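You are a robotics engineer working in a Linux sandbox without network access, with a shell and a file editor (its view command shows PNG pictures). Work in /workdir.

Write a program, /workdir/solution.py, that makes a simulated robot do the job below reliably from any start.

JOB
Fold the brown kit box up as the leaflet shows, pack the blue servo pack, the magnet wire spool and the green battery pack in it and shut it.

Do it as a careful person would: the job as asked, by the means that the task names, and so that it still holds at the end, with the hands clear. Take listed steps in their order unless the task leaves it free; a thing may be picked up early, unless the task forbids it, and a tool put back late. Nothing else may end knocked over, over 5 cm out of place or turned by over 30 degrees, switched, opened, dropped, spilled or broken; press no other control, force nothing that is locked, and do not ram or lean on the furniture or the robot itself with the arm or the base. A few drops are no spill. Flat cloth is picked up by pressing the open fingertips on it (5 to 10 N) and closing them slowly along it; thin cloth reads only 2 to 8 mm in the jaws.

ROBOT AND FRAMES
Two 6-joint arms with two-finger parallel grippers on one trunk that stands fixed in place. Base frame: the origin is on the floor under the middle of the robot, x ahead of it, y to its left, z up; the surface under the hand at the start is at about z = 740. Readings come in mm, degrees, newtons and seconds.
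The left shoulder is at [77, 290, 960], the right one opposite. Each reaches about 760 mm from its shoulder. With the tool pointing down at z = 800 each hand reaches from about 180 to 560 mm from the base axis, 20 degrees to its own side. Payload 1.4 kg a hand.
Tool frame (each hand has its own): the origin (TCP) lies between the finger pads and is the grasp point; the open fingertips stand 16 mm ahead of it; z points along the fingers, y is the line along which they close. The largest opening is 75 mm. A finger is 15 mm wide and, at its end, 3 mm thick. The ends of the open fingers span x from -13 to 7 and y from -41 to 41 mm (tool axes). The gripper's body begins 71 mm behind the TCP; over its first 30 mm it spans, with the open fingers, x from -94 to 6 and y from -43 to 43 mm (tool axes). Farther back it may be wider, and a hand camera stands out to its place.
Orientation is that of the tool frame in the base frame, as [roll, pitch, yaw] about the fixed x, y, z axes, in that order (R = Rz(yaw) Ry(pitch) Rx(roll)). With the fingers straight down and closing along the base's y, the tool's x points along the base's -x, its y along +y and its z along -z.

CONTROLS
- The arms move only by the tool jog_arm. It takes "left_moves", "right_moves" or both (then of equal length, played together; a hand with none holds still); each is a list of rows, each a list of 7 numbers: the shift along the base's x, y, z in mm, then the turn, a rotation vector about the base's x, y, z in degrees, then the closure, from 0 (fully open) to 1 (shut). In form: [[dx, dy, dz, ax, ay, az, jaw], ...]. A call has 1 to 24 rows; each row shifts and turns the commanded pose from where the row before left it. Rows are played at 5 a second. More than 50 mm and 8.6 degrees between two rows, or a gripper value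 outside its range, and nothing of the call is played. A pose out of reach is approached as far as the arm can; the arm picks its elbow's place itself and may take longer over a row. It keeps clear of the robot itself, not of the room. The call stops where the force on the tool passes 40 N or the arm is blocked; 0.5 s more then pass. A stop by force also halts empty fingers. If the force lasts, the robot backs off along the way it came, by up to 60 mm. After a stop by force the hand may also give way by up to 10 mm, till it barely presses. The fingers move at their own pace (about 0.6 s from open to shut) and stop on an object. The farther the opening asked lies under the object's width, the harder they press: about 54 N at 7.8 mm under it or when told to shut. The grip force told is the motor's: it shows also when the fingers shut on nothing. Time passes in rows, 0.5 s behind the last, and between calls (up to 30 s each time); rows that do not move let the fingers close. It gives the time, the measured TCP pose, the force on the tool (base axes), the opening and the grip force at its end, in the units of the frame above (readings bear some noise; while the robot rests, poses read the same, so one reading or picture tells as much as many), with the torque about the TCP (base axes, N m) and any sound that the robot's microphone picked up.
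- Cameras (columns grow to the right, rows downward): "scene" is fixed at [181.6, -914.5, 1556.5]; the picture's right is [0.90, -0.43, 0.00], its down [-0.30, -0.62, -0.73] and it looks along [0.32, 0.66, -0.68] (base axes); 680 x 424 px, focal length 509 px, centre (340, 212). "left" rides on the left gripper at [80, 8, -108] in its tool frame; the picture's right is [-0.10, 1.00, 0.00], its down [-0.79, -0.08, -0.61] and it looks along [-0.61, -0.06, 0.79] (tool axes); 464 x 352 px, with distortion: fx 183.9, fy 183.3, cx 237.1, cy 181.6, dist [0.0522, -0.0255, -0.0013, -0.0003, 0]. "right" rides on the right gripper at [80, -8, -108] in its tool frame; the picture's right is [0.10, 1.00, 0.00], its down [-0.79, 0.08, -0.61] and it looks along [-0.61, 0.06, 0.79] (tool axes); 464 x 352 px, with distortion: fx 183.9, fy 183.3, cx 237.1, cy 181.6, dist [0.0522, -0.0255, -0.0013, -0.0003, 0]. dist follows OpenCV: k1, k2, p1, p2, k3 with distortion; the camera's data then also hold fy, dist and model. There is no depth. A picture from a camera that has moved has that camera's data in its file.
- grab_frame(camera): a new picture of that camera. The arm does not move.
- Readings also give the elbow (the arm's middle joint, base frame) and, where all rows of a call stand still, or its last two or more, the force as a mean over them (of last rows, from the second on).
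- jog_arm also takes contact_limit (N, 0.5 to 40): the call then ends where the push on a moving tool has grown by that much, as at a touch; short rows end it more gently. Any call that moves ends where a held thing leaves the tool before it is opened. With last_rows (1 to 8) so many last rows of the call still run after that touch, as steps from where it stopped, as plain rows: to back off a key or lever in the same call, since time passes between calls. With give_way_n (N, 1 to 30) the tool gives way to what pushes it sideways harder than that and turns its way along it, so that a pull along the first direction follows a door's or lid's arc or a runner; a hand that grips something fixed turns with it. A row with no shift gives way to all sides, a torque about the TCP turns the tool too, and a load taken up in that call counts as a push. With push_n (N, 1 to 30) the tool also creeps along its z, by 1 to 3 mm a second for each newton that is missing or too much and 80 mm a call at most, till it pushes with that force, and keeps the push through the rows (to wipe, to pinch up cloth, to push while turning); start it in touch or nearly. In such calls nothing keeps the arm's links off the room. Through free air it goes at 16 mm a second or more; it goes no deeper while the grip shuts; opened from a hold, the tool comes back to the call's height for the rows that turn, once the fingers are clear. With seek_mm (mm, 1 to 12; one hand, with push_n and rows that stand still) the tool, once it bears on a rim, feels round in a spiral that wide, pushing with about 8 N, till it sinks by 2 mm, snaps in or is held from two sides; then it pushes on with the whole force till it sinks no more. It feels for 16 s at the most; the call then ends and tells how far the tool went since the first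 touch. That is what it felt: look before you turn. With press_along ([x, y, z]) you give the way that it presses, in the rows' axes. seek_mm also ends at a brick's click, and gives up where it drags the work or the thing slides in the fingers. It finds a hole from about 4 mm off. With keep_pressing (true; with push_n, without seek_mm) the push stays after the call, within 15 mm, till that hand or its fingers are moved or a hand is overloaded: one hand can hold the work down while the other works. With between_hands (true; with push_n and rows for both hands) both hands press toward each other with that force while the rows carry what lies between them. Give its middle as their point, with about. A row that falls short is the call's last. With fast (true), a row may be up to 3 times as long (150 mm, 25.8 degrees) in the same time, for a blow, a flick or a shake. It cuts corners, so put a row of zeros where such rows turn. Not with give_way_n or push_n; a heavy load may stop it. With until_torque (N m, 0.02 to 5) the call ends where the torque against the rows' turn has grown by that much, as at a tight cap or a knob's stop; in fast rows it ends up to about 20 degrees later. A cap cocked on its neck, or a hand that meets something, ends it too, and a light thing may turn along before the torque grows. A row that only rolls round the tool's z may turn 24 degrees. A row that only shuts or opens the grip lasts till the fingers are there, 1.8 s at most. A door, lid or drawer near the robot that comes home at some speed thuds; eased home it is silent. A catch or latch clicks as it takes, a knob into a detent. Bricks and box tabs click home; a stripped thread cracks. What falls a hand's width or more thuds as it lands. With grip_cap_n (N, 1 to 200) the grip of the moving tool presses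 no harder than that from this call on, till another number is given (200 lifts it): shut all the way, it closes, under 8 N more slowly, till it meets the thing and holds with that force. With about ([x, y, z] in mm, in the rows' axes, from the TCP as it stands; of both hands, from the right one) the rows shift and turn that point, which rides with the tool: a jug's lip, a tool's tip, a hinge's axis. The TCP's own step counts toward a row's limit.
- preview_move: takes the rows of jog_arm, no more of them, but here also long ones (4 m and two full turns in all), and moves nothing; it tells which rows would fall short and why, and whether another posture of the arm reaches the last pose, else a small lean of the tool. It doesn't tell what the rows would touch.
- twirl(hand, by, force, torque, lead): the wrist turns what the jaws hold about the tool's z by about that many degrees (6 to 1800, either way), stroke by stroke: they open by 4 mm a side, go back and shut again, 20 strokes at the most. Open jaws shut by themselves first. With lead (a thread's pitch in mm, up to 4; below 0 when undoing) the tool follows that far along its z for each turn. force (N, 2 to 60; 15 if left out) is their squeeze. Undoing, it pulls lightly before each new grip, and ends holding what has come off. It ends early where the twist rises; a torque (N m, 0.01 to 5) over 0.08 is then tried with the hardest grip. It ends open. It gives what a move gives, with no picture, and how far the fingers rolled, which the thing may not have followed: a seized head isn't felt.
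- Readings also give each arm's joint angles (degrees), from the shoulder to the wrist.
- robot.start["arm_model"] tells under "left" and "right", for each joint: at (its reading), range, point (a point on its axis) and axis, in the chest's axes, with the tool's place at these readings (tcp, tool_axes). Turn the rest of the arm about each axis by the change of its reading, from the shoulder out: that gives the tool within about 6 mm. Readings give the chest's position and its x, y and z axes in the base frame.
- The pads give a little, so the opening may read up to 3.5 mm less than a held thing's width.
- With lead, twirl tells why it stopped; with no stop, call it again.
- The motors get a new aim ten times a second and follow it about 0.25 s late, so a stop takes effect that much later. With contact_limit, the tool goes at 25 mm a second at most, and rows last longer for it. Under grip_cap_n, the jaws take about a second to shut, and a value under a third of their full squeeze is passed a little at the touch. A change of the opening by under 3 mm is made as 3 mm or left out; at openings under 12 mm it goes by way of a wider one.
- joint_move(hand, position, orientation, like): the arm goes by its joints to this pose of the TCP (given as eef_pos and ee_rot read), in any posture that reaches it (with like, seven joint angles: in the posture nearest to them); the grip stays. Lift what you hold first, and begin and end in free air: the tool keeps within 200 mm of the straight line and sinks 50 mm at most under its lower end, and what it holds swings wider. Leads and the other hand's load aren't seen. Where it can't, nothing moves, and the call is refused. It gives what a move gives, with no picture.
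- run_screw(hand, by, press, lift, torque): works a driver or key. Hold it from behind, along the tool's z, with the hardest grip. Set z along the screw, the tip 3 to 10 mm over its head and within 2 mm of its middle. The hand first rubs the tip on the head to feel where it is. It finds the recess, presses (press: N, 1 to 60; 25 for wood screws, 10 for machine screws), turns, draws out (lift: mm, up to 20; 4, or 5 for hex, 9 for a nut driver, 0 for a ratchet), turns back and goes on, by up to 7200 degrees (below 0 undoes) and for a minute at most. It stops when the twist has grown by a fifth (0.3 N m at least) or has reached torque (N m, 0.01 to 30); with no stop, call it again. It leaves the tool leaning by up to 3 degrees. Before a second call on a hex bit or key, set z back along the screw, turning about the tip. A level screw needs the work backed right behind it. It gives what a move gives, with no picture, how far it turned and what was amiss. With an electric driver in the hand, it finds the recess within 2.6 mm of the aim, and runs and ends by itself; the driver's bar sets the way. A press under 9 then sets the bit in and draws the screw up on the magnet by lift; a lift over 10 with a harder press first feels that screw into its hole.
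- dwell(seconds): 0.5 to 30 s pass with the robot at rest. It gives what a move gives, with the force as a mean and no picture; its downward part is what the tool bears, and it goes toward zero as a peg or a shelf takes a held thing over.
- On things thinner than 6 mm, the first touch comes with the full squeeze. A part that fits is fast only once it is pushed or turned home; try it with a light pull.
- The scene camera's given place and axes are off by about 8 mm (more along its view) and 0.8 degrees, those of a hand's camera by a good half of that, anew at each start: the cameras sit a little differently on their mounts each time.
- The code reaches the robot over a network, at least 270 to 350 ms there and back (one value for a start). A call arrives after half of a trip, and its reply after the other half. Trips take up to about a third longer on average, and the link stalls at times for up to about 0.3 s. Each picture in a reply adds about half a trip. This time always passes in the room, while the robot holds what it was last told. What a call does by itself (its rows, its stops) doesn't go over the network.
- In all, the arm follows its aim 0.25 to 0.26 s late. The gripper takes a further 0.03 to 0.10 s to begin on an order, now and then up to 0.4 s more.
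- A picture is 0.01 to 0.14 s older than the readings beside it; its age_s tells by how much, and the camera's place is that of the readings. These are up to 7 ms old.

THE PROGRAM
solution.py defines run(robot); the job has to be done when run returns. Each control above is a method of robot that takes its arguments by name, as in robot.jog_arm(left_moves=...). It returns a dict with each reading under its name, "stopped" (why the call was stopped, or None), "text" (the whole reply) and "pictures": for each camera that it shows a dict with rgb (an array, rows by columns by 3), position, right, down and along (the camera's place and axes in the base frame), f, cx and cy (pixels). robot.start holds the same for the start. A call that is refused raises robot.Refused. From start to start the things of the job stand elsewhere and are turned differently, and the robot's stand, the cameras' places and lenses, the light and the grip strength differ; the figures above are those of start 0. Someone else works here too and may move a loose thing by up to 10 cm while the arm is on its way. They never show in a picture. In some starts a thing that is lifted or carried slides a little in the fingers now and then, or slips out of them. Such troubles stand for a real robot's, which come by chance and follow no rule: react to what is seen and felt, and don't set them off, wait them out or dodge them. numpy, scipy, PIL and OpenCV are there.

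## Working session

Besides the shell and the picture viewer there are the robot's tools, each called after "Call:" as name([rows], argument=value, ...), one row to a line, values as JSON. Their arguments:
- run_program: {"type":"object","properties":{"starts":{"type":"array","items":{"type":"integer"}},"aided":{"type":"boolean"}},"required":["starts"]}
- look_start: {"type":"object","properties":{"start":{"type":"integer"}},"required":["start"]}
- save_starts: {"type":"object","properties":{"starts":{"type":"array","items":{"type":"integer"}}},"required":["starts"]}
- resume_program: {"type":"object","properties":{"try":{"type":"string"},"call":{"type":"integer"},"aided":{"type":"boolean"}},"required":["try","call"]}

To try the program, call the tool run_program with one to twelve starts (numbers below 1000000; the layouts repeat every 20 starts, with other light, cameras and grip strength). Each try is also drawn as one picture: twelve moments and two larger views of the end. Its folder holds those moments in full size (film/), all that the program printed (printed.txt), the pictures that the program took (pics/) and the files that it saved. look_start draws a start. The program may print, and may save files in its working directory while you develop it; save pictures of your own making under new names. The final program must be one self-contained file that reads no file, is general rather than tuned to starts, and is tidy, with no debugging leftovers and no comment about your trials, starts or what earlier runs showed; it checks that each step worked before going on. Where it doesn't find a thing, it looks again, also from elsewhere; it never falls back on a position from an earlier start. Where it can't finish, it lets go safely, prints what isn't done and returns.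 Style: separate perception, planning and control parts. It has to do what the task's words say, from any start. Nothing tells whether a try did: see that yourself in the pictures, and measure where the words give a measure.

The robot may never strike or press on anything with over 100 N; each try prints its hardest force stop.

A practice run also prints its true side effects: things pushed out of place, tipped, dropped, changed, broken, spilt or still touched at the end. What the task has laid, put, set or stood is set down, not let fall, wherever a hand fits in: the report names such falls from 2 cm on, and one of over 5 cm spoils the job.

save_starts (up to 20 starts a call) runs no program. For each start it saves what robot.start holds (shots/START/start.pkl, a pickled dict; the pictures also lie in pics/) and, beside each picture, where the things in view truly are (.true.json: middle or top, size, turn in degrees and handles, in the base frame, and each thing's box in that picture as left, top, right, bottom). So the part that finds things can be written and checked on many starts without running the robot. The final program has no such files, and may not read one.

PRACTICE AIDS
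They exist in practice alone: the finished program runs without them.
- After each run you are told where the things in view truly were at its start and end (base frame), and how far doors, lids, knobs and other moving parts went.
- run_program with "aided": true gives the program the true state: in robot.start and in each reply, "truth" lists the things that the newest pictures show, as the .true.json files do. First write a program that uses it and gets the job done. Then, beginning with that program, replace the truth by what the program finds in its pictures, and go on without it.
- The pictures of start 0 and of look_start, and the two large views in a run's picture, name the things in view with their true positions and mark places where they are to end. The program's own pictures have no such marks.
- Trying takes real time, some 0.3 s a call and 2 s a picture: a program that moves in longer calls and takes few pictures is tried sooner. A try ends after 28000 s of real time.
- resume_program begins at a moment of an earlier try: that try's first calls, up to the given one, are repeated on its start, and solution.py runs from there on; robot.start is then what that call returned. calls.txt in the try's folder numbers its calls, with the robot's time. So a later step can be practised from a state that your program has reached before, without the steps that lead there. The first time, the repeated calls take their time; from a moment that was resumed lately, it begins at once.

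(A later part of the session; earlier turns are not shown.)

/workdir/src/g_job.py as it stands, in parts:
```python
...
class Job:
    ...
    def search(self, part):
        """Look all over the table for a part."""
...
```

View /workdir/view/a.png

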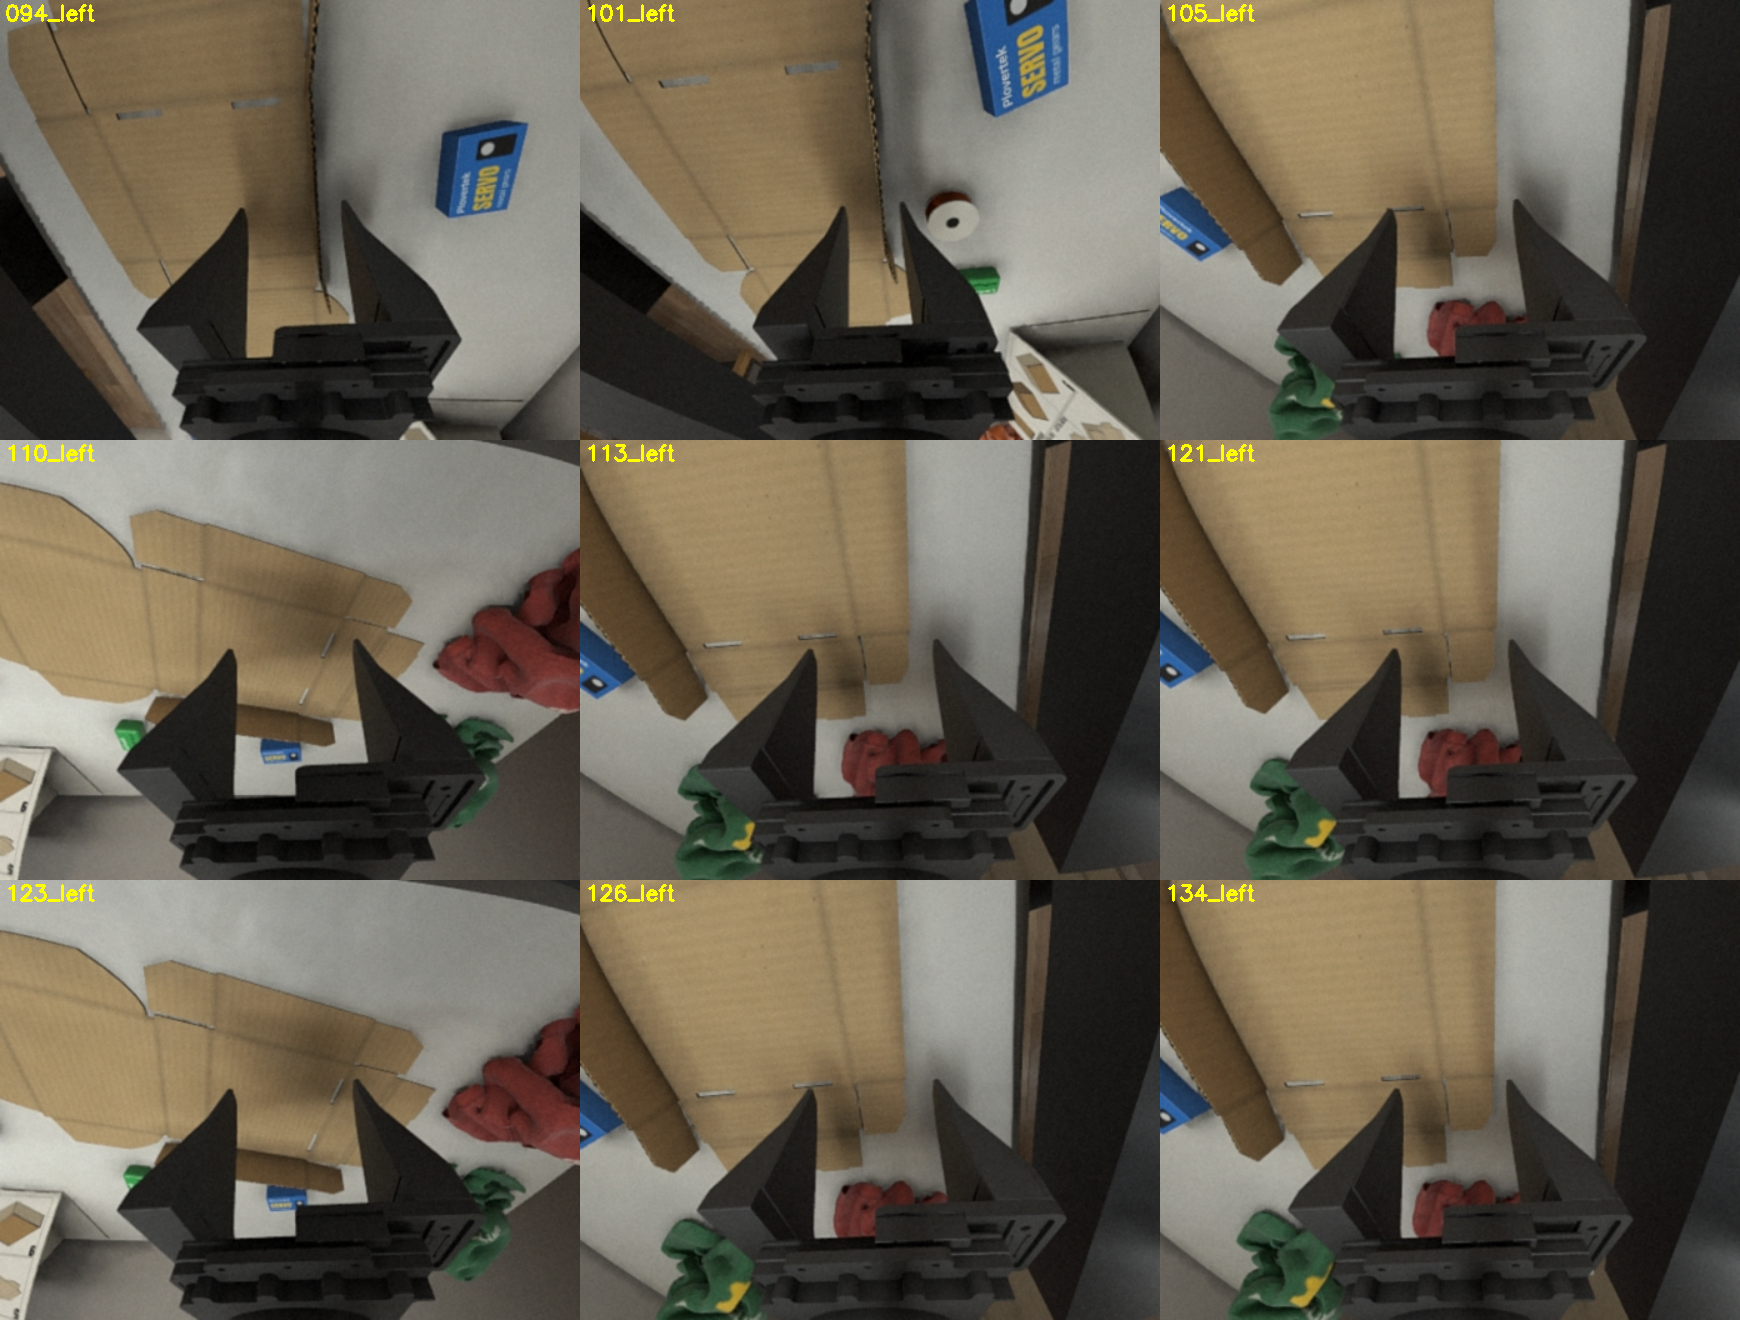

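View /workdir/view/b.png

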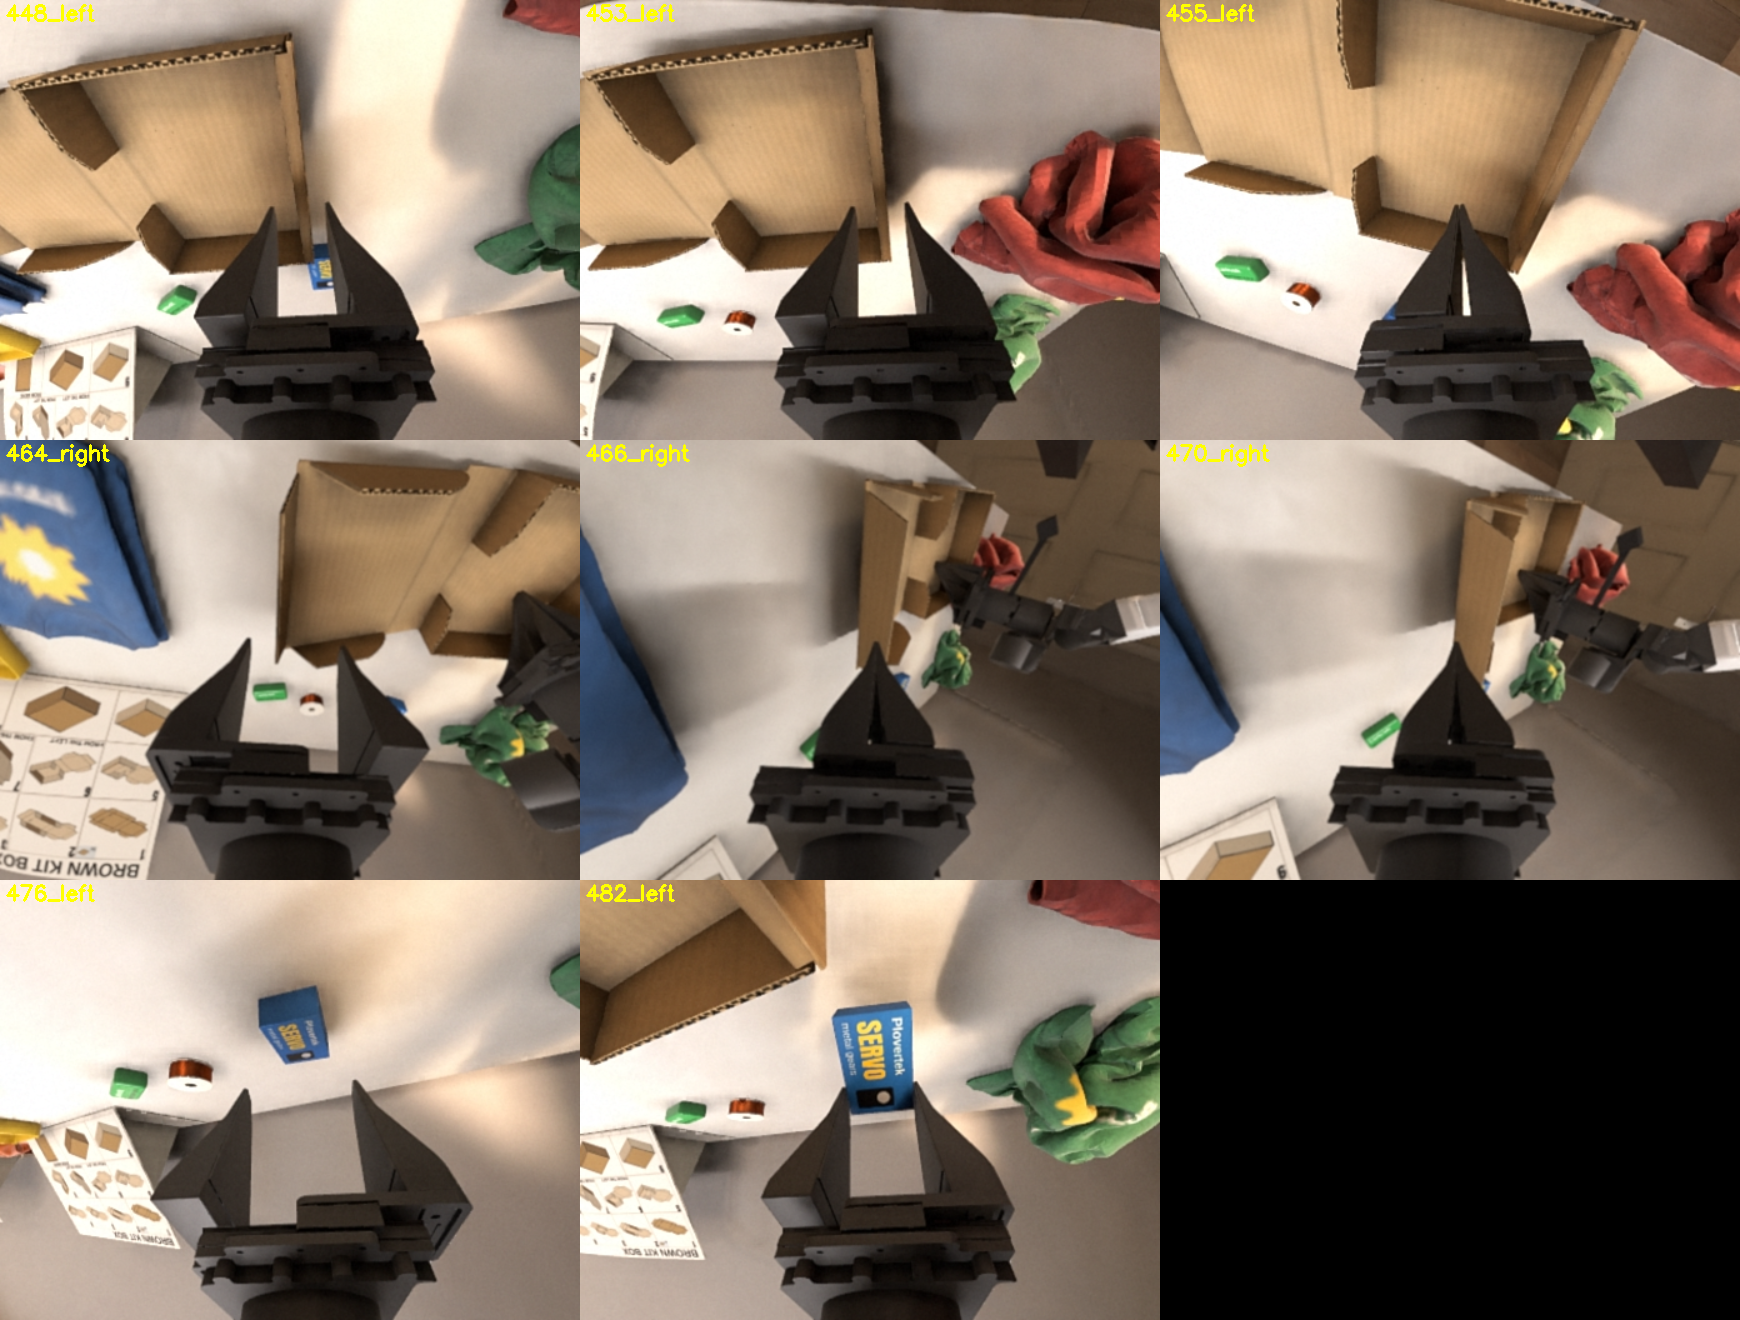

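```bash
cd /workdir; cat src/e1_room.py; sed -n 95,173p src/d5_watch.py; cat dev/tail_full.py dev/build.py
```

```text
# =====================================================================================================
# Planning: room for the arms
# =====================================================================================================

HOVER = 72.0           # height at which a fingertip clears the walls
AMPLE_ROOM, FAIR_ROOM, LEAST_ROOM = 24.0, 10.0, -12.0
MOST_LEAD = 110.0      # the robot takes an aim much farther from the tool than this for a blocked arm
REST = {"left": (vec(290, 345, 925), tool_axes(0)), "right": (vec(290, -345, 925), tool_axes(0))}
NOTHING = np.zeros((0, 3))


def other_hand(hand):
    return "left" if hand == "right" else "right"


@dataclass
class Site:
    """The arms, the frame in which poses are given, and what is in the way."""
    chains: dict
    frame: Frame
    slabs: list


@dataclass
class Pose:
    """A point of the hand at a place, where it pushes with a force.  load outlines a part between the jaws."""
    place: np.ndarray
    axes: np.ndarray
    point: np.ndarray
    gap: float = 0.0
    force: np.ndarray = None
    load: np.ndarray = None

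    @property
    def push(self):
        return ZERO if self.force is None else self.force

    def raised(self, height):
        return Pose(self.place * vec(1, 1, 0) + height * Z, self.axes, self.point, self.gap)

    def backed(self, way):
        """Drawn back along the fingers."""
        return Pose(self.place - way * self.axes[..., 2], self.axes, self.point, self.gap)

    def tool(self, frame):
        """The TCP's pose in the base frame."""
        return frame.to_base(self.place - apply(self.axes, self.point)), frame.axes @ self.axes

    def moved(self, old, new):
        """This pose of the old frame, given in the new one."""
        return Pose(new.from_base(old.to_base(self.place)), turn(Z, old.yaw - new.yaw) @ self.axes, self.point, self.gap)


@dataclass
class Stance:
    """A hand, the values chosen for its step, the room that is left, and the balls that its arm passes through."""
    hand: str
    values: tuple
    room: float
    balls: np.ndarray


class Step:
    """Something that a hand does.  poses(kind, *values) lists poses that it passes through; each value has a range
    (least, best, most, the room that it is worth to stay at the best)."""
    hands, kinds, ranges = HANDS, (0, 180), ()

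    def poses(self, kind, *values):
        raise NotImplementedError

    def obstacles(self, frame):
        """What only gets in the way while the step lasts."""
        return []

    def cost(self, values):
        low, best, high, worth = vec(*self.ranges).T
        return (worth * ((values - best) / np.maximum(high - best, best - low)) ** 2).sum(-1)


def finger_point(axes, direction, gap):
    """The tip (tool frame) of the finger that stands on this side of the hand."""
    side = np.sign(np.sum(axes[..., 1] * direction, -1))
    return FINGERTIP + side[..., None] * Y * gap / 2


def finger_outline(gap):
    """Points on the wedge-shaped fingers, in the tool frame; the first two are their tips."""
    return vec(*[FINGERTIP + side * (gap / 2 + 2) * Y for side in (-1, 1)],
               *[(7 - share * 1.15 * h, side * (gap / 2 + back * (3 + 0.36 * h)), 16 - h)
                 for share, step in ((0, 14), (0.5, 14), (1, 4)) for h in range(14, 87, step) for side in (-1, 1) for back in (0, 1)])


def room_to_slabs(slabs, points, radii=0.0):
    return reduce(np.minimum, [(slab.room(points) - radii).min(-1) for slab in slabs], np.full(points.shape[:-2], 99.0))


def arm_clearance(slabs, position, axes, outline, balls):
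    """How far an arm and the outline of its hand stay from the slabs and, but for the fingertips, from the table."""
    points = np.concatenate([position[..., None, :] + outline @ np.swapaxes(axes, -1, -2), balls[..., BEHIND_FINGERS, :]], -2)
    radii = np.r_[np.zeros(len(outline)), BALLS[BEHIND_FINGERS, 4]]
    return np.minimum(room_to_slabs(slabs, points, radii), (points[..., 2] - radii - TABLE_Z)[..., 2:].min(-1))


def assess(site, hand, pose):
    """The room that a pose leaves, and the balls that outline the arm as it is aimed and as it stands."""
    chain, (position, axes) = site.chains[hand], pose.tool(site.frame)
    q, reach = chain.solve(position, axes)
    aim = q + chain.deflection(q, site.frame.to_base(pose.place), apply(site.frame.axes, pose.push))
    balls = chain.balls(np.stack([aim, q]))
    clearance = arm_clearance(site.slabs, position, axes, finger_outline(pose.gap), balls[1])
    if pose.load is not None:
        clearance = np.minimum(clearance, room_to_slabs(site.slabs, site.frame.to_base(pose.load)))
    lead = norm(chain.tcp(aim)[0] - position)
    rooms = [reach + 10, joint_room(aim), *room_to_shelf(balls), AMPLE_ROOM + (MOST_LEAD - 15 - lead) / 4, 12 + 2 * clearance]
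    return np.min(rooms, 0), balls


def room_for(site, step, hand, kind, values, avoid=()):
    """The room that a step leaves for a stack of values; avoid lists the other arm's balls in its poses."""
    rooms, balls = zip(*[assess(site, hand, pose) for pose in step.poses(kind, *values.T)])
    rooms += tuple(room_between(own, other[:, None]).min(0) for own in balls for other in avoid)
    return np.minimum(reduce(np.minimum, rooms), AMPLE_ROOM)


def choose(site, step, hands=None, avoid=()):
    """The stance that suits a step best."""
    site = Site(site.chains, site.frame, site.slabs + step.obstacles(site.frame))
    low, _, high, _ = vec(*step.ranges).T
    options = [(*search(lambda values: room_for(site, step, hand, kind, values, avoid) - step.cost(values), low, high, 20 + 20 * len(low)),
                hand, kind) for hand in hands or step.hands for kind in step.kinds]
    found, _, hand, kind = max(options, key=lambda option: option[1])
    values = (kind, *map(np.asarray, found))
    return Stance(hand, values, room_for(site, step, hand, kind, found[None], avoid)[0],
                  np.array([assess(site, hand, pose)[1] for pose in step.poses(*values)]))


def rate_stations(site, steps, stations):
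    """How well the worst of some steps could be done with the box at each station (x, y, yaw)."""
    site = Site(site.chains, station_frame(stations), site.slabs)
    merits = [np.full(len(stations), AMPLE_ROOM)]
    for step in steps:
        low, _, high, _ = vec(*step.ranges).T
        shares = np.stack([np.arange(12) / 11, (np.arange(12) * 0.382 + 0.5) % 1], -1)
        values = low + (high - low) * shares[:, ::-1][:, -len(low):]
        merits.append(np.max([room_for(site, step, hand, kind, values) - step.cost(values)
                              for hand in step.hands for kind in step.kinds], (0, 2)))
    return np.min(merits, 0)


def station_frame(stations):
    return Frame((stations * vec(1, 1, 0) + TABLE_Z * Z)[..., None, :], stations[..., 2:])


def choose_station(site, outline, steps, later=()):
    """A frame to which the box can be slid, with more room for steps and if it may be for later ones; None if
    it is best left where it is."""
    here = np.r_[site.frame.origin[:2], site.frame.yaw][None]

    def free(stations, count):
        path = site.frame.toward(station_frame(stations), vec(0, 0.25, 0.5, 0.75, 1)[:, None, None])
        rooms = np.array([room_to_slabs([slab], path.to_base(outline)) for slab in site.slabs])
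        return stations[((rooms.min(1) > np.minimum(rooms[:, 0], 2) - 3) & (rooms[:, -1] > 2)).all(0)][:count]

    def merit(stations):
        way = site.frame.apart(station_frame(stations))[:, 0]
        return rate_stations(site, steps, stations) + 0.3 * np.maximum(rate_stations(site, later, stations), -10) - way / 80

    if rate_stations(site, steps, here)[0] >= FAIR_ROOM:
        return None
    random = np.random.default_rng(0)
    stations = np.vstack([here, free(random.uniform((280, -130, -25), (440, 160, 35), (4000, 3)), 70)])
    best = stations[np.argsort(-merit(stations))[:5]]
    stations = np.vstack([here, best, free(best[random.integers(len(best), size=300)] + random.normal(size=(300, 3)) * (10, 14, 4), 45)])
    merits = merit(stations)
    x, y, yaw = stations[merits.argmax()]
    return Frame(vec(x, y, TABLE_Z), yaw) if merits.max() > merits[0] + 3 else None


def plan_route(site, hand, start, goal, other, outline):
    """Postures that lead from start to goal, over the slabs and around the other arm's balls; None if there are
    none.  outline holds the points of the fingers and of what they carry."""
    chain, lifts = site.chains[hand], np.arange(0, 170, 12.0)
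    rest = chain.joints(*REST[hand])
    routes = []
    for via in ([], [(start + goal + 2 * rest) / 4], [np.r_[(goal + rest)[:3] / 2, goal[3:]]], [rest]):
        corners = [start, *via, goal]
        position, axes = chain.tcp(np.vstack([np.linspace(a, b, 14, endpoint=False) for a, b in zip(corners, corners[1:])] + [goal]))
        way = np.r_[0, np.cumsum(norm(np.diff(position, axis=0)))]
        q, reach = chain.solve(position + scaled(Z, lifts)[:, None], axes)
        balls = chain.balls(q)
        clearance = arm_clearance(site.slabs, position + scaled(Z, lifts)[:, None], axes, outline, balls)
        wanted = 4 + 14 * ramp(np.minimum(way, way[-1] - way), 10, 70)
        rooms = np.min([reach + 18, room_between(balls, other), room_to_shelf(balls) + 4, 12 + 2 * (clearance - wanted)], 0)
        needed = lifts[np.minimum(rooms, 12).argmax(0)]
        lift = (needed - 0.8 * np.maximum(np.abs(way - way[:, None]) - 15, 0)).max(1)
        room = rooms[np.searchsorted(lifts, lift - 1), np.arange(len(way))][2:-2].min()
        routes.append((min(room, 12) - way[-1] / 300, room, np.vstack([chain.joints(position + scaled(Z, lift), axes), goal])))
        if room >= 12:
            break
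    _, room, route = max(routes, key=lambda option: option[0])
    return route if room > LEAST_ROOM else None


def viewpoints(site, hand, spot, other, stands=((0, 105), (80, 125), (60, 205))):
    """Poses from which a hand's camera can look at a spot, with the fingertips so far back from it and so high."""
    poses = [Pose(spot * vec(1, 1, 0) + apply(turn(Z, yaw), vec(-back, 0, height)), tool_axes(yaw), FINGERTIP, FULL_GAP)
             for yaw in range(-140, 141, 40) for back, height in stands]
    rated = [(pose, *assess(site, hand, pose)) for pose in poses]
    return [pose for pose, room, balls in rated if min(room - 8, room_between(balls[1], other) + 4) > FAIR_ROOM]
                self.latest[camera.hand] = picture.tint(self.palettes[camera.hand])
                eye = picture.eye.from_base(frame)
                play = pose_play(eye, *((15, 1.5) if found else (60, 15)), 10, 4, eye.place + 60 * Z)
                seen.append((picture, BoxFit(picture, Sighting(eye, play, self.angles, self.doubts)).solve(2500 if found else 8000)))
            if sum(sighting.good for _, sighting in seen) < 3:
                return False
        self.frame, misfit = calibrate(frame, views)
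        eyes = [(picture, sighting.eye.to_base(self.frame)) for seen in views.values() for picture, sighting in seen if sighting.good]
        for part in PARTS:
            place, fit = max((find_part(picture, eye, part) for picture, eye in eyes), key=lambda find: find[1])
            if fit > PART_FOUND:
                self.places[part] = place
        self.clutter = [find_clutter(eyes, self.frame, self.places.values())]
        return misfit < 1.5

    def box_fit(self, picture, eye, drift, case):
        eye = eye.from_base(self.frame)
        return BoxFit(picture, Sighting(eye, pose_play(eye, drift, drift / 3, 3.5, 0.8), *self.folds(case)))

    def foresee(self, hand, position, axes):
        """What a picture from this pose of the hand would leave in doubt."""
        fit = self.box_fit(self.latest[hand], self.cameras[hand].mount.on(position, axes), max(self.drift, 8), {})
        return fit.sighting(fit.start, foreseen=True)

    def sight(self, picture, eye, case):
        """The box in a picture: near its last place or, if it shows much better so, farther off."""
        seen = self.box_fit(picture, eye, self.drift + 2, case).solve(600 + int(40 * self.drift))
        if seen.match < 0.8:
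            moved = self.box_fit(picture, eye, 55, case).solve(5000)
            turned = norm(turn_of(moved.eye.axes @ eye.from_base(self.frame).axes.T))
            if moved.match > 0.75 and moved.support > 1.3 * seen.support + 8 and turned < 50:
                return moved
        return seen

    def see_box(self, hand):
        """Look for the box with a hand's camera.  Gives the box's frame as that arm has to take it for work
        under its fingers, or None if the picture doesn't tell."""
        camera = self.cameras[hand]
        picture = self.latest[hand] = self.grab(hand).tint(self.palettes[hand])
        self.sighted = camera.eye(picture).from_base(self.frame)
        seen, *rivals = sorted((self.sight(picture, camera.eye(picture), case) for case in ({}, *self.other_cases)),
                               key=lambda sighting: -sighting.evidence)
        if any(seen.evidence - rival.evidence < 4 and np.abs(seen.angles - rival.angles).max() > 25 for rival in rivals):
            return None
        (position, axes), (own_position, own_axes) = camera.tool(picture), seen.eye.carrier(camera.mount)
        spin = axes @ own_axes.T
        spot = (position + axes @ FINGERTIP) * vec(1, 1, 0) + TABLE_Z * Z
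        own_spot = own_position + spin.T @ (spot - position)
        if not seen.good or seen.doubt_at(own_spot) > 4:
            return None
        yaw = heading(spin @ X)
        self.frame = Frame((position - spin @ own_position) * vec(1, 1, 0) + TABLE_Z * Z, yaw)
        self.angles, self.other_cases, self.sighted = np.minimum(seen.angles, STEEPEST), [], seen.eye
        self.doubts = np.where(seen.doubts > 0, np.maximum(seen.doubts, 2), 0)
        self.drift = min(self.drift, seen.doubt_at(ZERO))
        return Frame(spot - turn(Z, yaw) @ own_spot, yaw)

    def see_parts(self, hand, parts):
        """Look for parts with a hand's camera; gives those that it shows well."""
        picture = self.latest[hand] = self.grab(hand).tint(self.palettes[hand])
        eye = self.cameras[hand].eye(picture)
        finds = {part: find_part(picture, eye, part) for part in parts}
        found = {part: place for part, (place, fit) in finds.items() if fit > PART_FOUND and norm(place.origin - eye.place) < 480}
        for part, place in found.items():
            self.note_part(part, place)
        return found

    def find_packed(self, hand, part):
        """A packed part's frame in the box's, and its fit, in the picture that see_box took last."""
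        picture, eye = self.latest[hand], self.sighted
        place, fit = find_part(picture, eye.to_base(BASE), part, BASE.carrying(self.packed[part]), clear_of_box(picture, eye, self.angles))
        return BASE.relative(place), fit

    def see_load(self, hand, part, source, grip):
        """The middle of a carried part's foot, in the tool frame.  The part shows just as it would at its source with the
        tool at the pose of the grip."""
        picture = self.grab(hand).tint(self.palettes[hand])
        place, fit = find_part(picture, self.cameras[hand].mount.on(*grip), part, source)
        return ((place if fit > 0.4 else source).origin - grip[0]) @ grip[1] * vec(1, 0, 1)
TIME_UP=1900
WATCHED=['lid','flap','back wall']
patch_(Job,'lid_seen',lambda r,c,t,j,arm,*a:P('  landing %.0f'%r.landing))
def run(robot):
    wrapped(steps_from)(robot)
"""build.py: the plain program;  build.py dev 'tail': with the logging hook inlined"""
import glob,sys
src=''.join(open(f).read() for f in sorted(glob.glob('/workdir/src/*.py')))
if sys.argv[1:]:
    hook=open('/workdir/dev/hook.py').read().replace("exec(''.join(open(f).read() for f in sorted(glob.glob('/workdir/src/*.py'))))\n",'')
    src+='\n\n'+hook+'\n'+open('/workdir/dev/tail.py').read()
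open('/workdir/solution.py','w').write(src)
```

```bash
cd /workdir; for d in runs/084_start* runs/087_start*; do echo -n "${d#runs/} "; python - $d <<'E'
import sys,re
L=open(sys.argv[1]+'/out.txt').read().splitlines()
out=[];cur=None
for l in L:
    m=re.search(r'PINCH_UP (\w+) ?(\w*) ([lr]) (-?\d+) (-?\d+) (-?\d+)',l)
    if m:
        k=m.group(1)[0]+(m.group(2)[:1]); 
        if k!=cur: out.append('| '+k); cur=k
        out.append('%s%s/%s/%s'%(m.group(3),m.group(4),m.group(5),m.group(6))); want={'fs':'fs','ns':'ns','fw':'fwg','nw':'nwg','f':'flap'}[k]; pend=True; continue
    if cur and 'see' in l and pend:
        m=re.search(r'\b%s -?\d+/(-?\d+)'%want,l)
        if m: out[-1]+=':'+m.group(1); pend=False
s=' '.join(out)
s=re.sub(r' [lr]-?\d+/-?\d+/-?\d+:(\d\d+)',lambda m:' '+m.group(1) if int(m.group(1))>30 else m.group(0),s)
print(s)
E
done
```

```text
084_start22 | fs l180/25/2:18 40 77 86 | ns l0/3/0:16 36 77 84 87 | f r0/-17/9:23 55 | nw r180/2/-8:22 54 97 | fw r0/-1/-9:20 55 98
084_start24 | fs l180/18/10:21 46 79 84 | ns r180/-1/-1:14 33 51 81 88 | f r0/-0/0:24 53 | fw r0/1/-8:0 r0/1/-8:0 r0/0/-8:12 35 86 | nw r0/-2/-6:25 47 90
084_start25 | fs r0/-41/1:24 48 78 84 87 | ns r180/35/-22:21 44 77 75 87 | f r0/-25/8:24 54 | fw r0/-0/-9:13 41 90 | nw r180/4/-11:15 42 89
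084_start27 | fs l180/44/7:23 42 80 87 | ns r180/17/-12:22 42 78 86 88 | f r0/1/0:24 51 | nw r180/-11/-0:25 52 97 | fw r0/-1/-9:21 45 94
084_start28 | fs l180/8/9:6 l180/8/9:24 37 75 84 | ns l180/-14/9:6 l180/-45/8:12 31 59 82 87 | f r0/-3/2:16 45 | nw r180/5/-1:10 34 61 97 | fw r0/-4/-3:6 r0/-4/-4:26 61 97
084_start29 | f r0/-33/28:6 r0/-27/27:30 51 | fs l180/41/7:23 48 79 85 | ns l0/15/9:16 36 77 84 | fw r0/0/-10:25 62 98 | nw r180/-6/-24:4 r180/-7/-16:27 58 97
084_start30 | f r0/1/0:24 49 | ns r180/15/-25:8 r180/12/-25:29 52 81 86 88 | fs l180/43/0:15 33 70 81 85 | fw r0/-0/-10:21 46 92 | nw r180/-18/-6:10 37 87
084_start31 | fs l180/5/9:15 32 58 80 84 | ns l180/-0/9:0 l180/-21/8:23 l180/-14/9:23 40 78 84 | f r0/-4/6:14 38 54 | nw l0/-16/25:1 l0/-15/25:6 l0/-4/26:27 60 98 | fw r0/-4/-8:6 r0/-2/-2:22 42 90
084_start33 | f r0/-16/8:20 54 | fs l180/43/7:20 40 77 86 | ns l0/35/17:10 32 58 92
084_start34 | fs l180/0/0:4 l180/0/0:14 35 75 85 88 | ns l180/-31/9:0 l180/-36/9:9 l180/-43/8:9 l180/-38/9:26 48 78 86 | f r0/-9/7:24 53 | nw r180/9/-17:4 r180/12/-13:26 58 97 | fw r0/1/-11:16 43 86
084_start36 | ns l180/-43/9:5 l0/-4/21:29 52 81 85 87 | fs l180/1/9:25 48 79 84 | f r0/-8/7:22 43 | nw r180/-0/0:24 54 96 | fw r0/-9/-5:25 58 96
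084_start37 | fs l180/19/9:8 l180/19/9:27 53 80 83 | ns l180/-37/6:0 l180/-45/9:0 l180/-45/10:0 l180/-45/3:0 l0/-0/0:8 32 62 62 81 86 | fs 86 | f r0/-10/8:16 42 | nw r180/6/-16:4 r180/-2/-2:25 59 96 | fw r0/-8/-6:8 34 86
087_start32 | fs l180/-3/-0:26 50 80 87 | ns l180/-22/9:0 l180/-34/8:0 l180/-40/7:1 l180/-45/7:1 l180/-45/8:26 51 81 86 | f r0/-4/2:24 48 | fw r0/-1/-9:23 53 96 | nw r180/-18/3:24 62 97
087_start40 | fs r0/-43/-5:22 48 83 90 | ns r180/30/-10:12 36 63 82 87 | f r0/-1/2:23 47 | nw r180/0/-2:9 36 58 97 | fw r0/-10/-9:15 42 51 96
087_start41 | fs r0/-10/-1:13 33 58 81 85 | ns r180/26/-10:17 34 58 80 86 | f r0/-0/0:15 48 | nw r180/-18/7:17 41 50 95 | fw r0/-13/-9:9 36 53 96
087_start43 | fs r0/-45/-3:23 43 77 86 | ns l180/-40/9:0 l0/-33/9:9 32 74 78 85 | f r0/-6/6:23 53 | nw r180/2/-5:23 59 98 | fw r0/-1/-8:2 r0/-0/-9:24 56 98
087_start46 | fs l180/45/7:1 l180/44/6:4 l180/44/5:24 48 78 84 | ns l0/-24/8:9 31 62 82 87 | f r0/-1/0:22 51 | fw r0/-0/-7:20 56 97 | nw r180/-9/-12:6 r180/-18/-10:26 59 98
087_start50 | f r0/1/0:22 48 | ns r180/11/-26:17 38 81 86 | fs l180/41/8:22 38 77 | fw r0/0/-10:24 58 98 | nw r180/-18/-9:5 r180/-18/-10:16 42 56 96
087_start52 | fs l180/-1/0:11 34 59 81 86 | ns r180/43/-23:6 r180/43/-19:26 52 81 86 | f r0/-23/5:25 52 | nw r180/-12/-0:10 36 61 70 72 99 | fw r0/-4/-5:3 r0/-3/-6:22 55 97
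087_start53 | fs l180/45/1:0 l180/45/0:18 31 80 87 | ns l0/25/14:23 45 77 86 | f r0/-18/4:23 50 | fw r0/-1/-9:24 63 98 | nw l0/-15/25:8 l0/-15/25:27 58 98
087_start54 | fs l180/0/0:17 37 76 85 88 | ns l180/-29/10:10 l180/-43/8:30 58 82 87 | f r0/-7/7:0 r0/9/8:0 r0/17/6:0 r0/-9/8:12 37 55 | fw r0/-1/-10:7 r0/0/-8:14 34 49 93 | nw l0/-14/9:20 46 49 51 95
087_start55 | fs l180/31/9:16 34 77 84 87 | ns l0/-25/11:5 l0/-25/9:28 57 80 86 | f r0/-34/8:2 r0/-16/10:23 52 | nw r180/-2/-28:4 r180/1/-25:7 r180/1/-25:24 49 53 94 | fw r0/-6/-9:22 54 97
087_start58 | fs l180/45/1:18 42 77 86 | ns r180/1/-1:27 50 78 87 | f r0/14/-0:23 53 | fw r0/7/-4:23 57 97 | nw r0/-7/-5:0 r0/-0/-0:1 r0/-0/0:0 r0/0/-0:0 r0/15/-3:0 r0/18/-10:25 45 53 64 66 99
087_start59 | ns l0/31/2:22 41 79 85 | fs l180/17/9:24 35 77 84 87 | f r0/-18/8:22 41 | nw r180/9/-16:12 38 56 98 | fw r0/-7/-8:22 46 49 95
```

```bash
cd /workdir; cat dev/rp.py; grep -n "PINCH_UP near side\|plant" runs/084_start37/out.txt | sed -n 5,22p;  grep -n "PINCH_UP near side\|plant" runs/087_start32/out.txt | sed -n 5,18p; grep -A1 "PINCH_UP near wing" runs/087_start58/out.txt | grep -v "^--"; grep -A1 "PINCH_UP flap" runs/087_start54/out.txt | grep -v "^--"
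```

```text
"""rp.py RUN START a b [panels]: per call, the calibrated fingertip in the true box frame;  rp.py RUN START pics i j k: contact sheet"""
import sys; sys.path.insert(0,'/workdir/dev')
from data import *
d=glob.glob('/workdir/runs/%03d_start%s'%(int(sys.argv[1]),sys.argv[2]))[0]; log=pickle.load(open(d+'/log.pkl','rb'))
SHORT=dict(zip(PANEL_NAMES,'floor fw wt iw bw lid flap fs ffe fbe fwg ns nfe nbe nwg'.split()))
base=0
if os.path.exists(d+'/base.txt'): base=int(open(d+'/base.txt').read())
if sys.argv[3]=='pics':
    ims=[]
    for i in map(int,sys.argv[4:]):
        k,kw,r=log[i-base]; cam,data=list(r['pictures'].items())[0]; im=np.asarray(data['rgb'],np.uint8)[...,::-1]
        im=im[::-1,::-1].copy() if cam!='scene' else cv2.resize(im[60:320,70:413],(464,352)); cv2.putText(im,'%d %s'%(i,cam),(4,18),0,.55,(0,255,255),2); ims.append(im)
    grid(ims,min(3,len(ims))); sys.exit()
sn=sorted(glob.glob(d+'/snap_*.pkl')); off={h:pickle.load(open(sn[0],'rb'))['cams'][h][0] for h in HANDS} if sn else pickle.load(open(d+'/off.pkl','rb'))
a,b=map(int,sys.argv[3:5]); W=sys.argv[5].split(',') if sys.argv[5:] else []; T={}
for i,(k,kw,r) in enumerate(log):
    seen={tname(t['name']):t for t in r.get('truth',[])}; T.update(seen)
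    if not a<=i+base<=b: continue
    f=T['floor']; f=Frame(vec(*f['centre'][:2],740),wrap(f['yaw']+180)); s='%d %s'%(i+base,k[:4]+' '+kw.get('camera',''))
    for h in HANDS:
        if kw.get(h+'_moves'):
            q=Chain(h).joints(*read_pose(r,h)); p,ax=Chain(h,off[h]).tcp(q); A=f.axes.T@ax
            w=r[h+'_gripper_width']; s+='%s n%d %s%s z%s w%.0f/%.0f G%.0f F%s'%(h[0],len(kw[h+'_moves']),f.from_base(p+ax@(FINGERTIP-w/2*Y)).round(0),f.from_base(p+ax@(FINGERTIP+w/2*Y)).round(0),np.degrees(np.arcsin(A[:2,2])).round(0),w,75*(1-kw[h+'_moves'][-1][6]),r[h+'_finger_force'],(f.axes.T@vec(*r[h+'_contact_force'])).round(0))
    if k=='jog_arm': print(re.sub(r'\[ ','[',re.sub(' +',' ',s.replace('jog_','').replace('. ',' ').replace('.]',']'))),'(%.0f,%.0f,%.0f)'%(*f.origin[:2],f.yaw),*['%s=%.0f'%(SHORT[n],t['now']) for n,t in seen.items() if SHORT.get(n) in W and 'now' in t],r.get('heard') or '',(r.get('stopped') or '')[11:60])
22:61/144   plant want 50 aim 45 got 49 n2 F[-1. -2. 19.]
29:76/186 PINCH_UP near side l 180 -37 6 room 23
30:79/195   plant want 12 aim 15 got 18 n3 F[ 1.  4. 34.]
34:87/214 PINCH_UP near side l 180 -45 9 room 18
39:93/232 PINCH_UP near side l 180 -45 10 room 19
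40:96/242   plant want 12 aim 16 got 11 n3 F[-4.  3. 28.]
44:104/260 PINCH_UP near side l 180 -45 3 room 16
45:106/267   plant want 12 aim 21 got 16 n2 F[-4.  0. 26.]
53:120/301 PINCH_UP near side l 0 -0 0 room 24
54:121/305   plant want 12 aim 12 got 8 n1 F[ 1.  0. 22.]
58:129/322 PINCH_UP near side l 0 0 -0 room 24
59:131/328   plant want 18 aim 22 got 20 n2 F[ 1. -0. 24.]
62:137/339 PINCH_UP near side l 0 1 0 room 24
63:139/345   plant want 24 aim 29 got 24 n2 F[-1. -0. 22.]
66:145/356 PINCH_UP near side l 0 1 0 room 24
67:146/359   plant want 39 aim 39 got 37 n1 F[-2.  2. 21.]
72:152/374 PINCH_UP near side l 0 1 0 room 24
73:153/378   plant want 39 aim 39 got 35 n1 F[-2.  2. 23.]
24:64/150 PINCH_UP near side l 180 -22 9 room 19
25:67/160   plant want 12 aim 18 got 10 n3 F[-4.  3. 26.]
29:75/179 PINCH_UP near side l 180 -34 8 room 22
30:78/188   plant want 12 aim 18 got 12 n3 F[-2.  3. 26.]
34:86/207 PINCH_UP near side l 180 -40 7 room 22
35:89/216   plant want 12 aim 16 got 7 n3 F[-4.  3. 28.]
39:97/235 PINCH_UP near side l 180 -45 7 room 22
40:100/244   plant want 12 aim 17 got 9 n3 F[-3.  2. 26.]
44:108/264 PINCH_UP near side l 180 -45 8 room 21
45:110/270   plant want 12 aim 19 got 14 n2 F[-0.  1. 25.]
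48:116/281 PINCH_UP near side l 180 -40 8 room 22
49:118/287   plant want 21 aim 30 got 25 n2 F[-2.  1. 24.]
52:124/298 PINCH_UP near side l 180 -35 8 room 21
53:126/304   plant want 33 aim 41 got 35 n2 F[-1.  1. 22.]
287/692 PINCH_UP near wing r 0 -7 -5 room 23
290/702   plant want 12 aim 16 got 12 n3 F[-2. -1. 25.]
304/726 PINCH_UP near wing r 0 -0 -0 room 24
305/730   plant want 12 aim 12 got 8 n1 F[-2. -0. 23.]
319/754 PINCH_UP near wing r 0 -0 0 room 24
320/758   plant want 12 aim 12 got 9 n1 F[-1. -2. 22.]
334/783 PINCH_UP near wing r 0 0 -0 room 24
335/787   plant want 12 aim 12 got 8 n1 F[-4. -1. 23.]
349/811 PINCH_UP near wing r 0 15 -3 room 24
352/820   plant want 12 aim 14 got 12 n3 F[-2. -1. 24.]
368/858 PINCH_UP near wing r 0 18 -10 room 19
371/867   plant want 12 aim 10 got 9 n3 F[-3. -1. 22.]
379/883 PINCH_UP near wing r 0 16 -3 room 24
381/890   plant want 28 aim 34 got 32 n2 F[-3. -2. 23.]
387/900 PINCH_UP near wing r 0 13 -3 room 24
389/907   plant want 35 aim 40 got 36 n2 F[-1. -2. 23.]
395/917 PINCH_UP near wing r 0 5 -1 room 24
397/924   plant want 39 aim 44 got 39 n2 F[-1. -1. 22.]
413/966 PINCH_UP near wing r 0 -2 -0 room 24
415/973   plant want 42 aim 45 got 41 n2 F[-2. -2. 21.]
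423/991 PINCH_UP near wing r 0 18 -10 room 17
424/994   plant want 42 aim 42 got 38 n1 F[-2. -2. 23.]
287/704 PINCH_UP flap r 0 -7 7 room 24
288/708   plant want 12 aim 12 got 13 n1 F[-0.  0. 19.]
298/726 PINCH_UP flap r 0 9 8 room 24
299/729   plant want 12 aim 12 got 13 n1 F[ 2.  1. 21.]
309/748 PINCH_UP flap r 0 17 6 room 18
310/751   plant want 12 aim 12 got 12 n1 F[ 2.  1. 20.]
328/794 PINCH_UP flap r 0 -9 8 room 24
329/798   plant want 12 aim 12 got 10 n1 F[ 1. -0. 20.]
339/815 PINCH_UP flap r 0 -16 6 room 24
340/818   plant want 27 aim 27 got 25 n1 F[ 1.  0. 18.]
346/829 PINCH_UP flap r 0 -19 8 room 24
347/832   plant want 32 aim 32 got 30 n1 F[ 0. -1. 19.]
```

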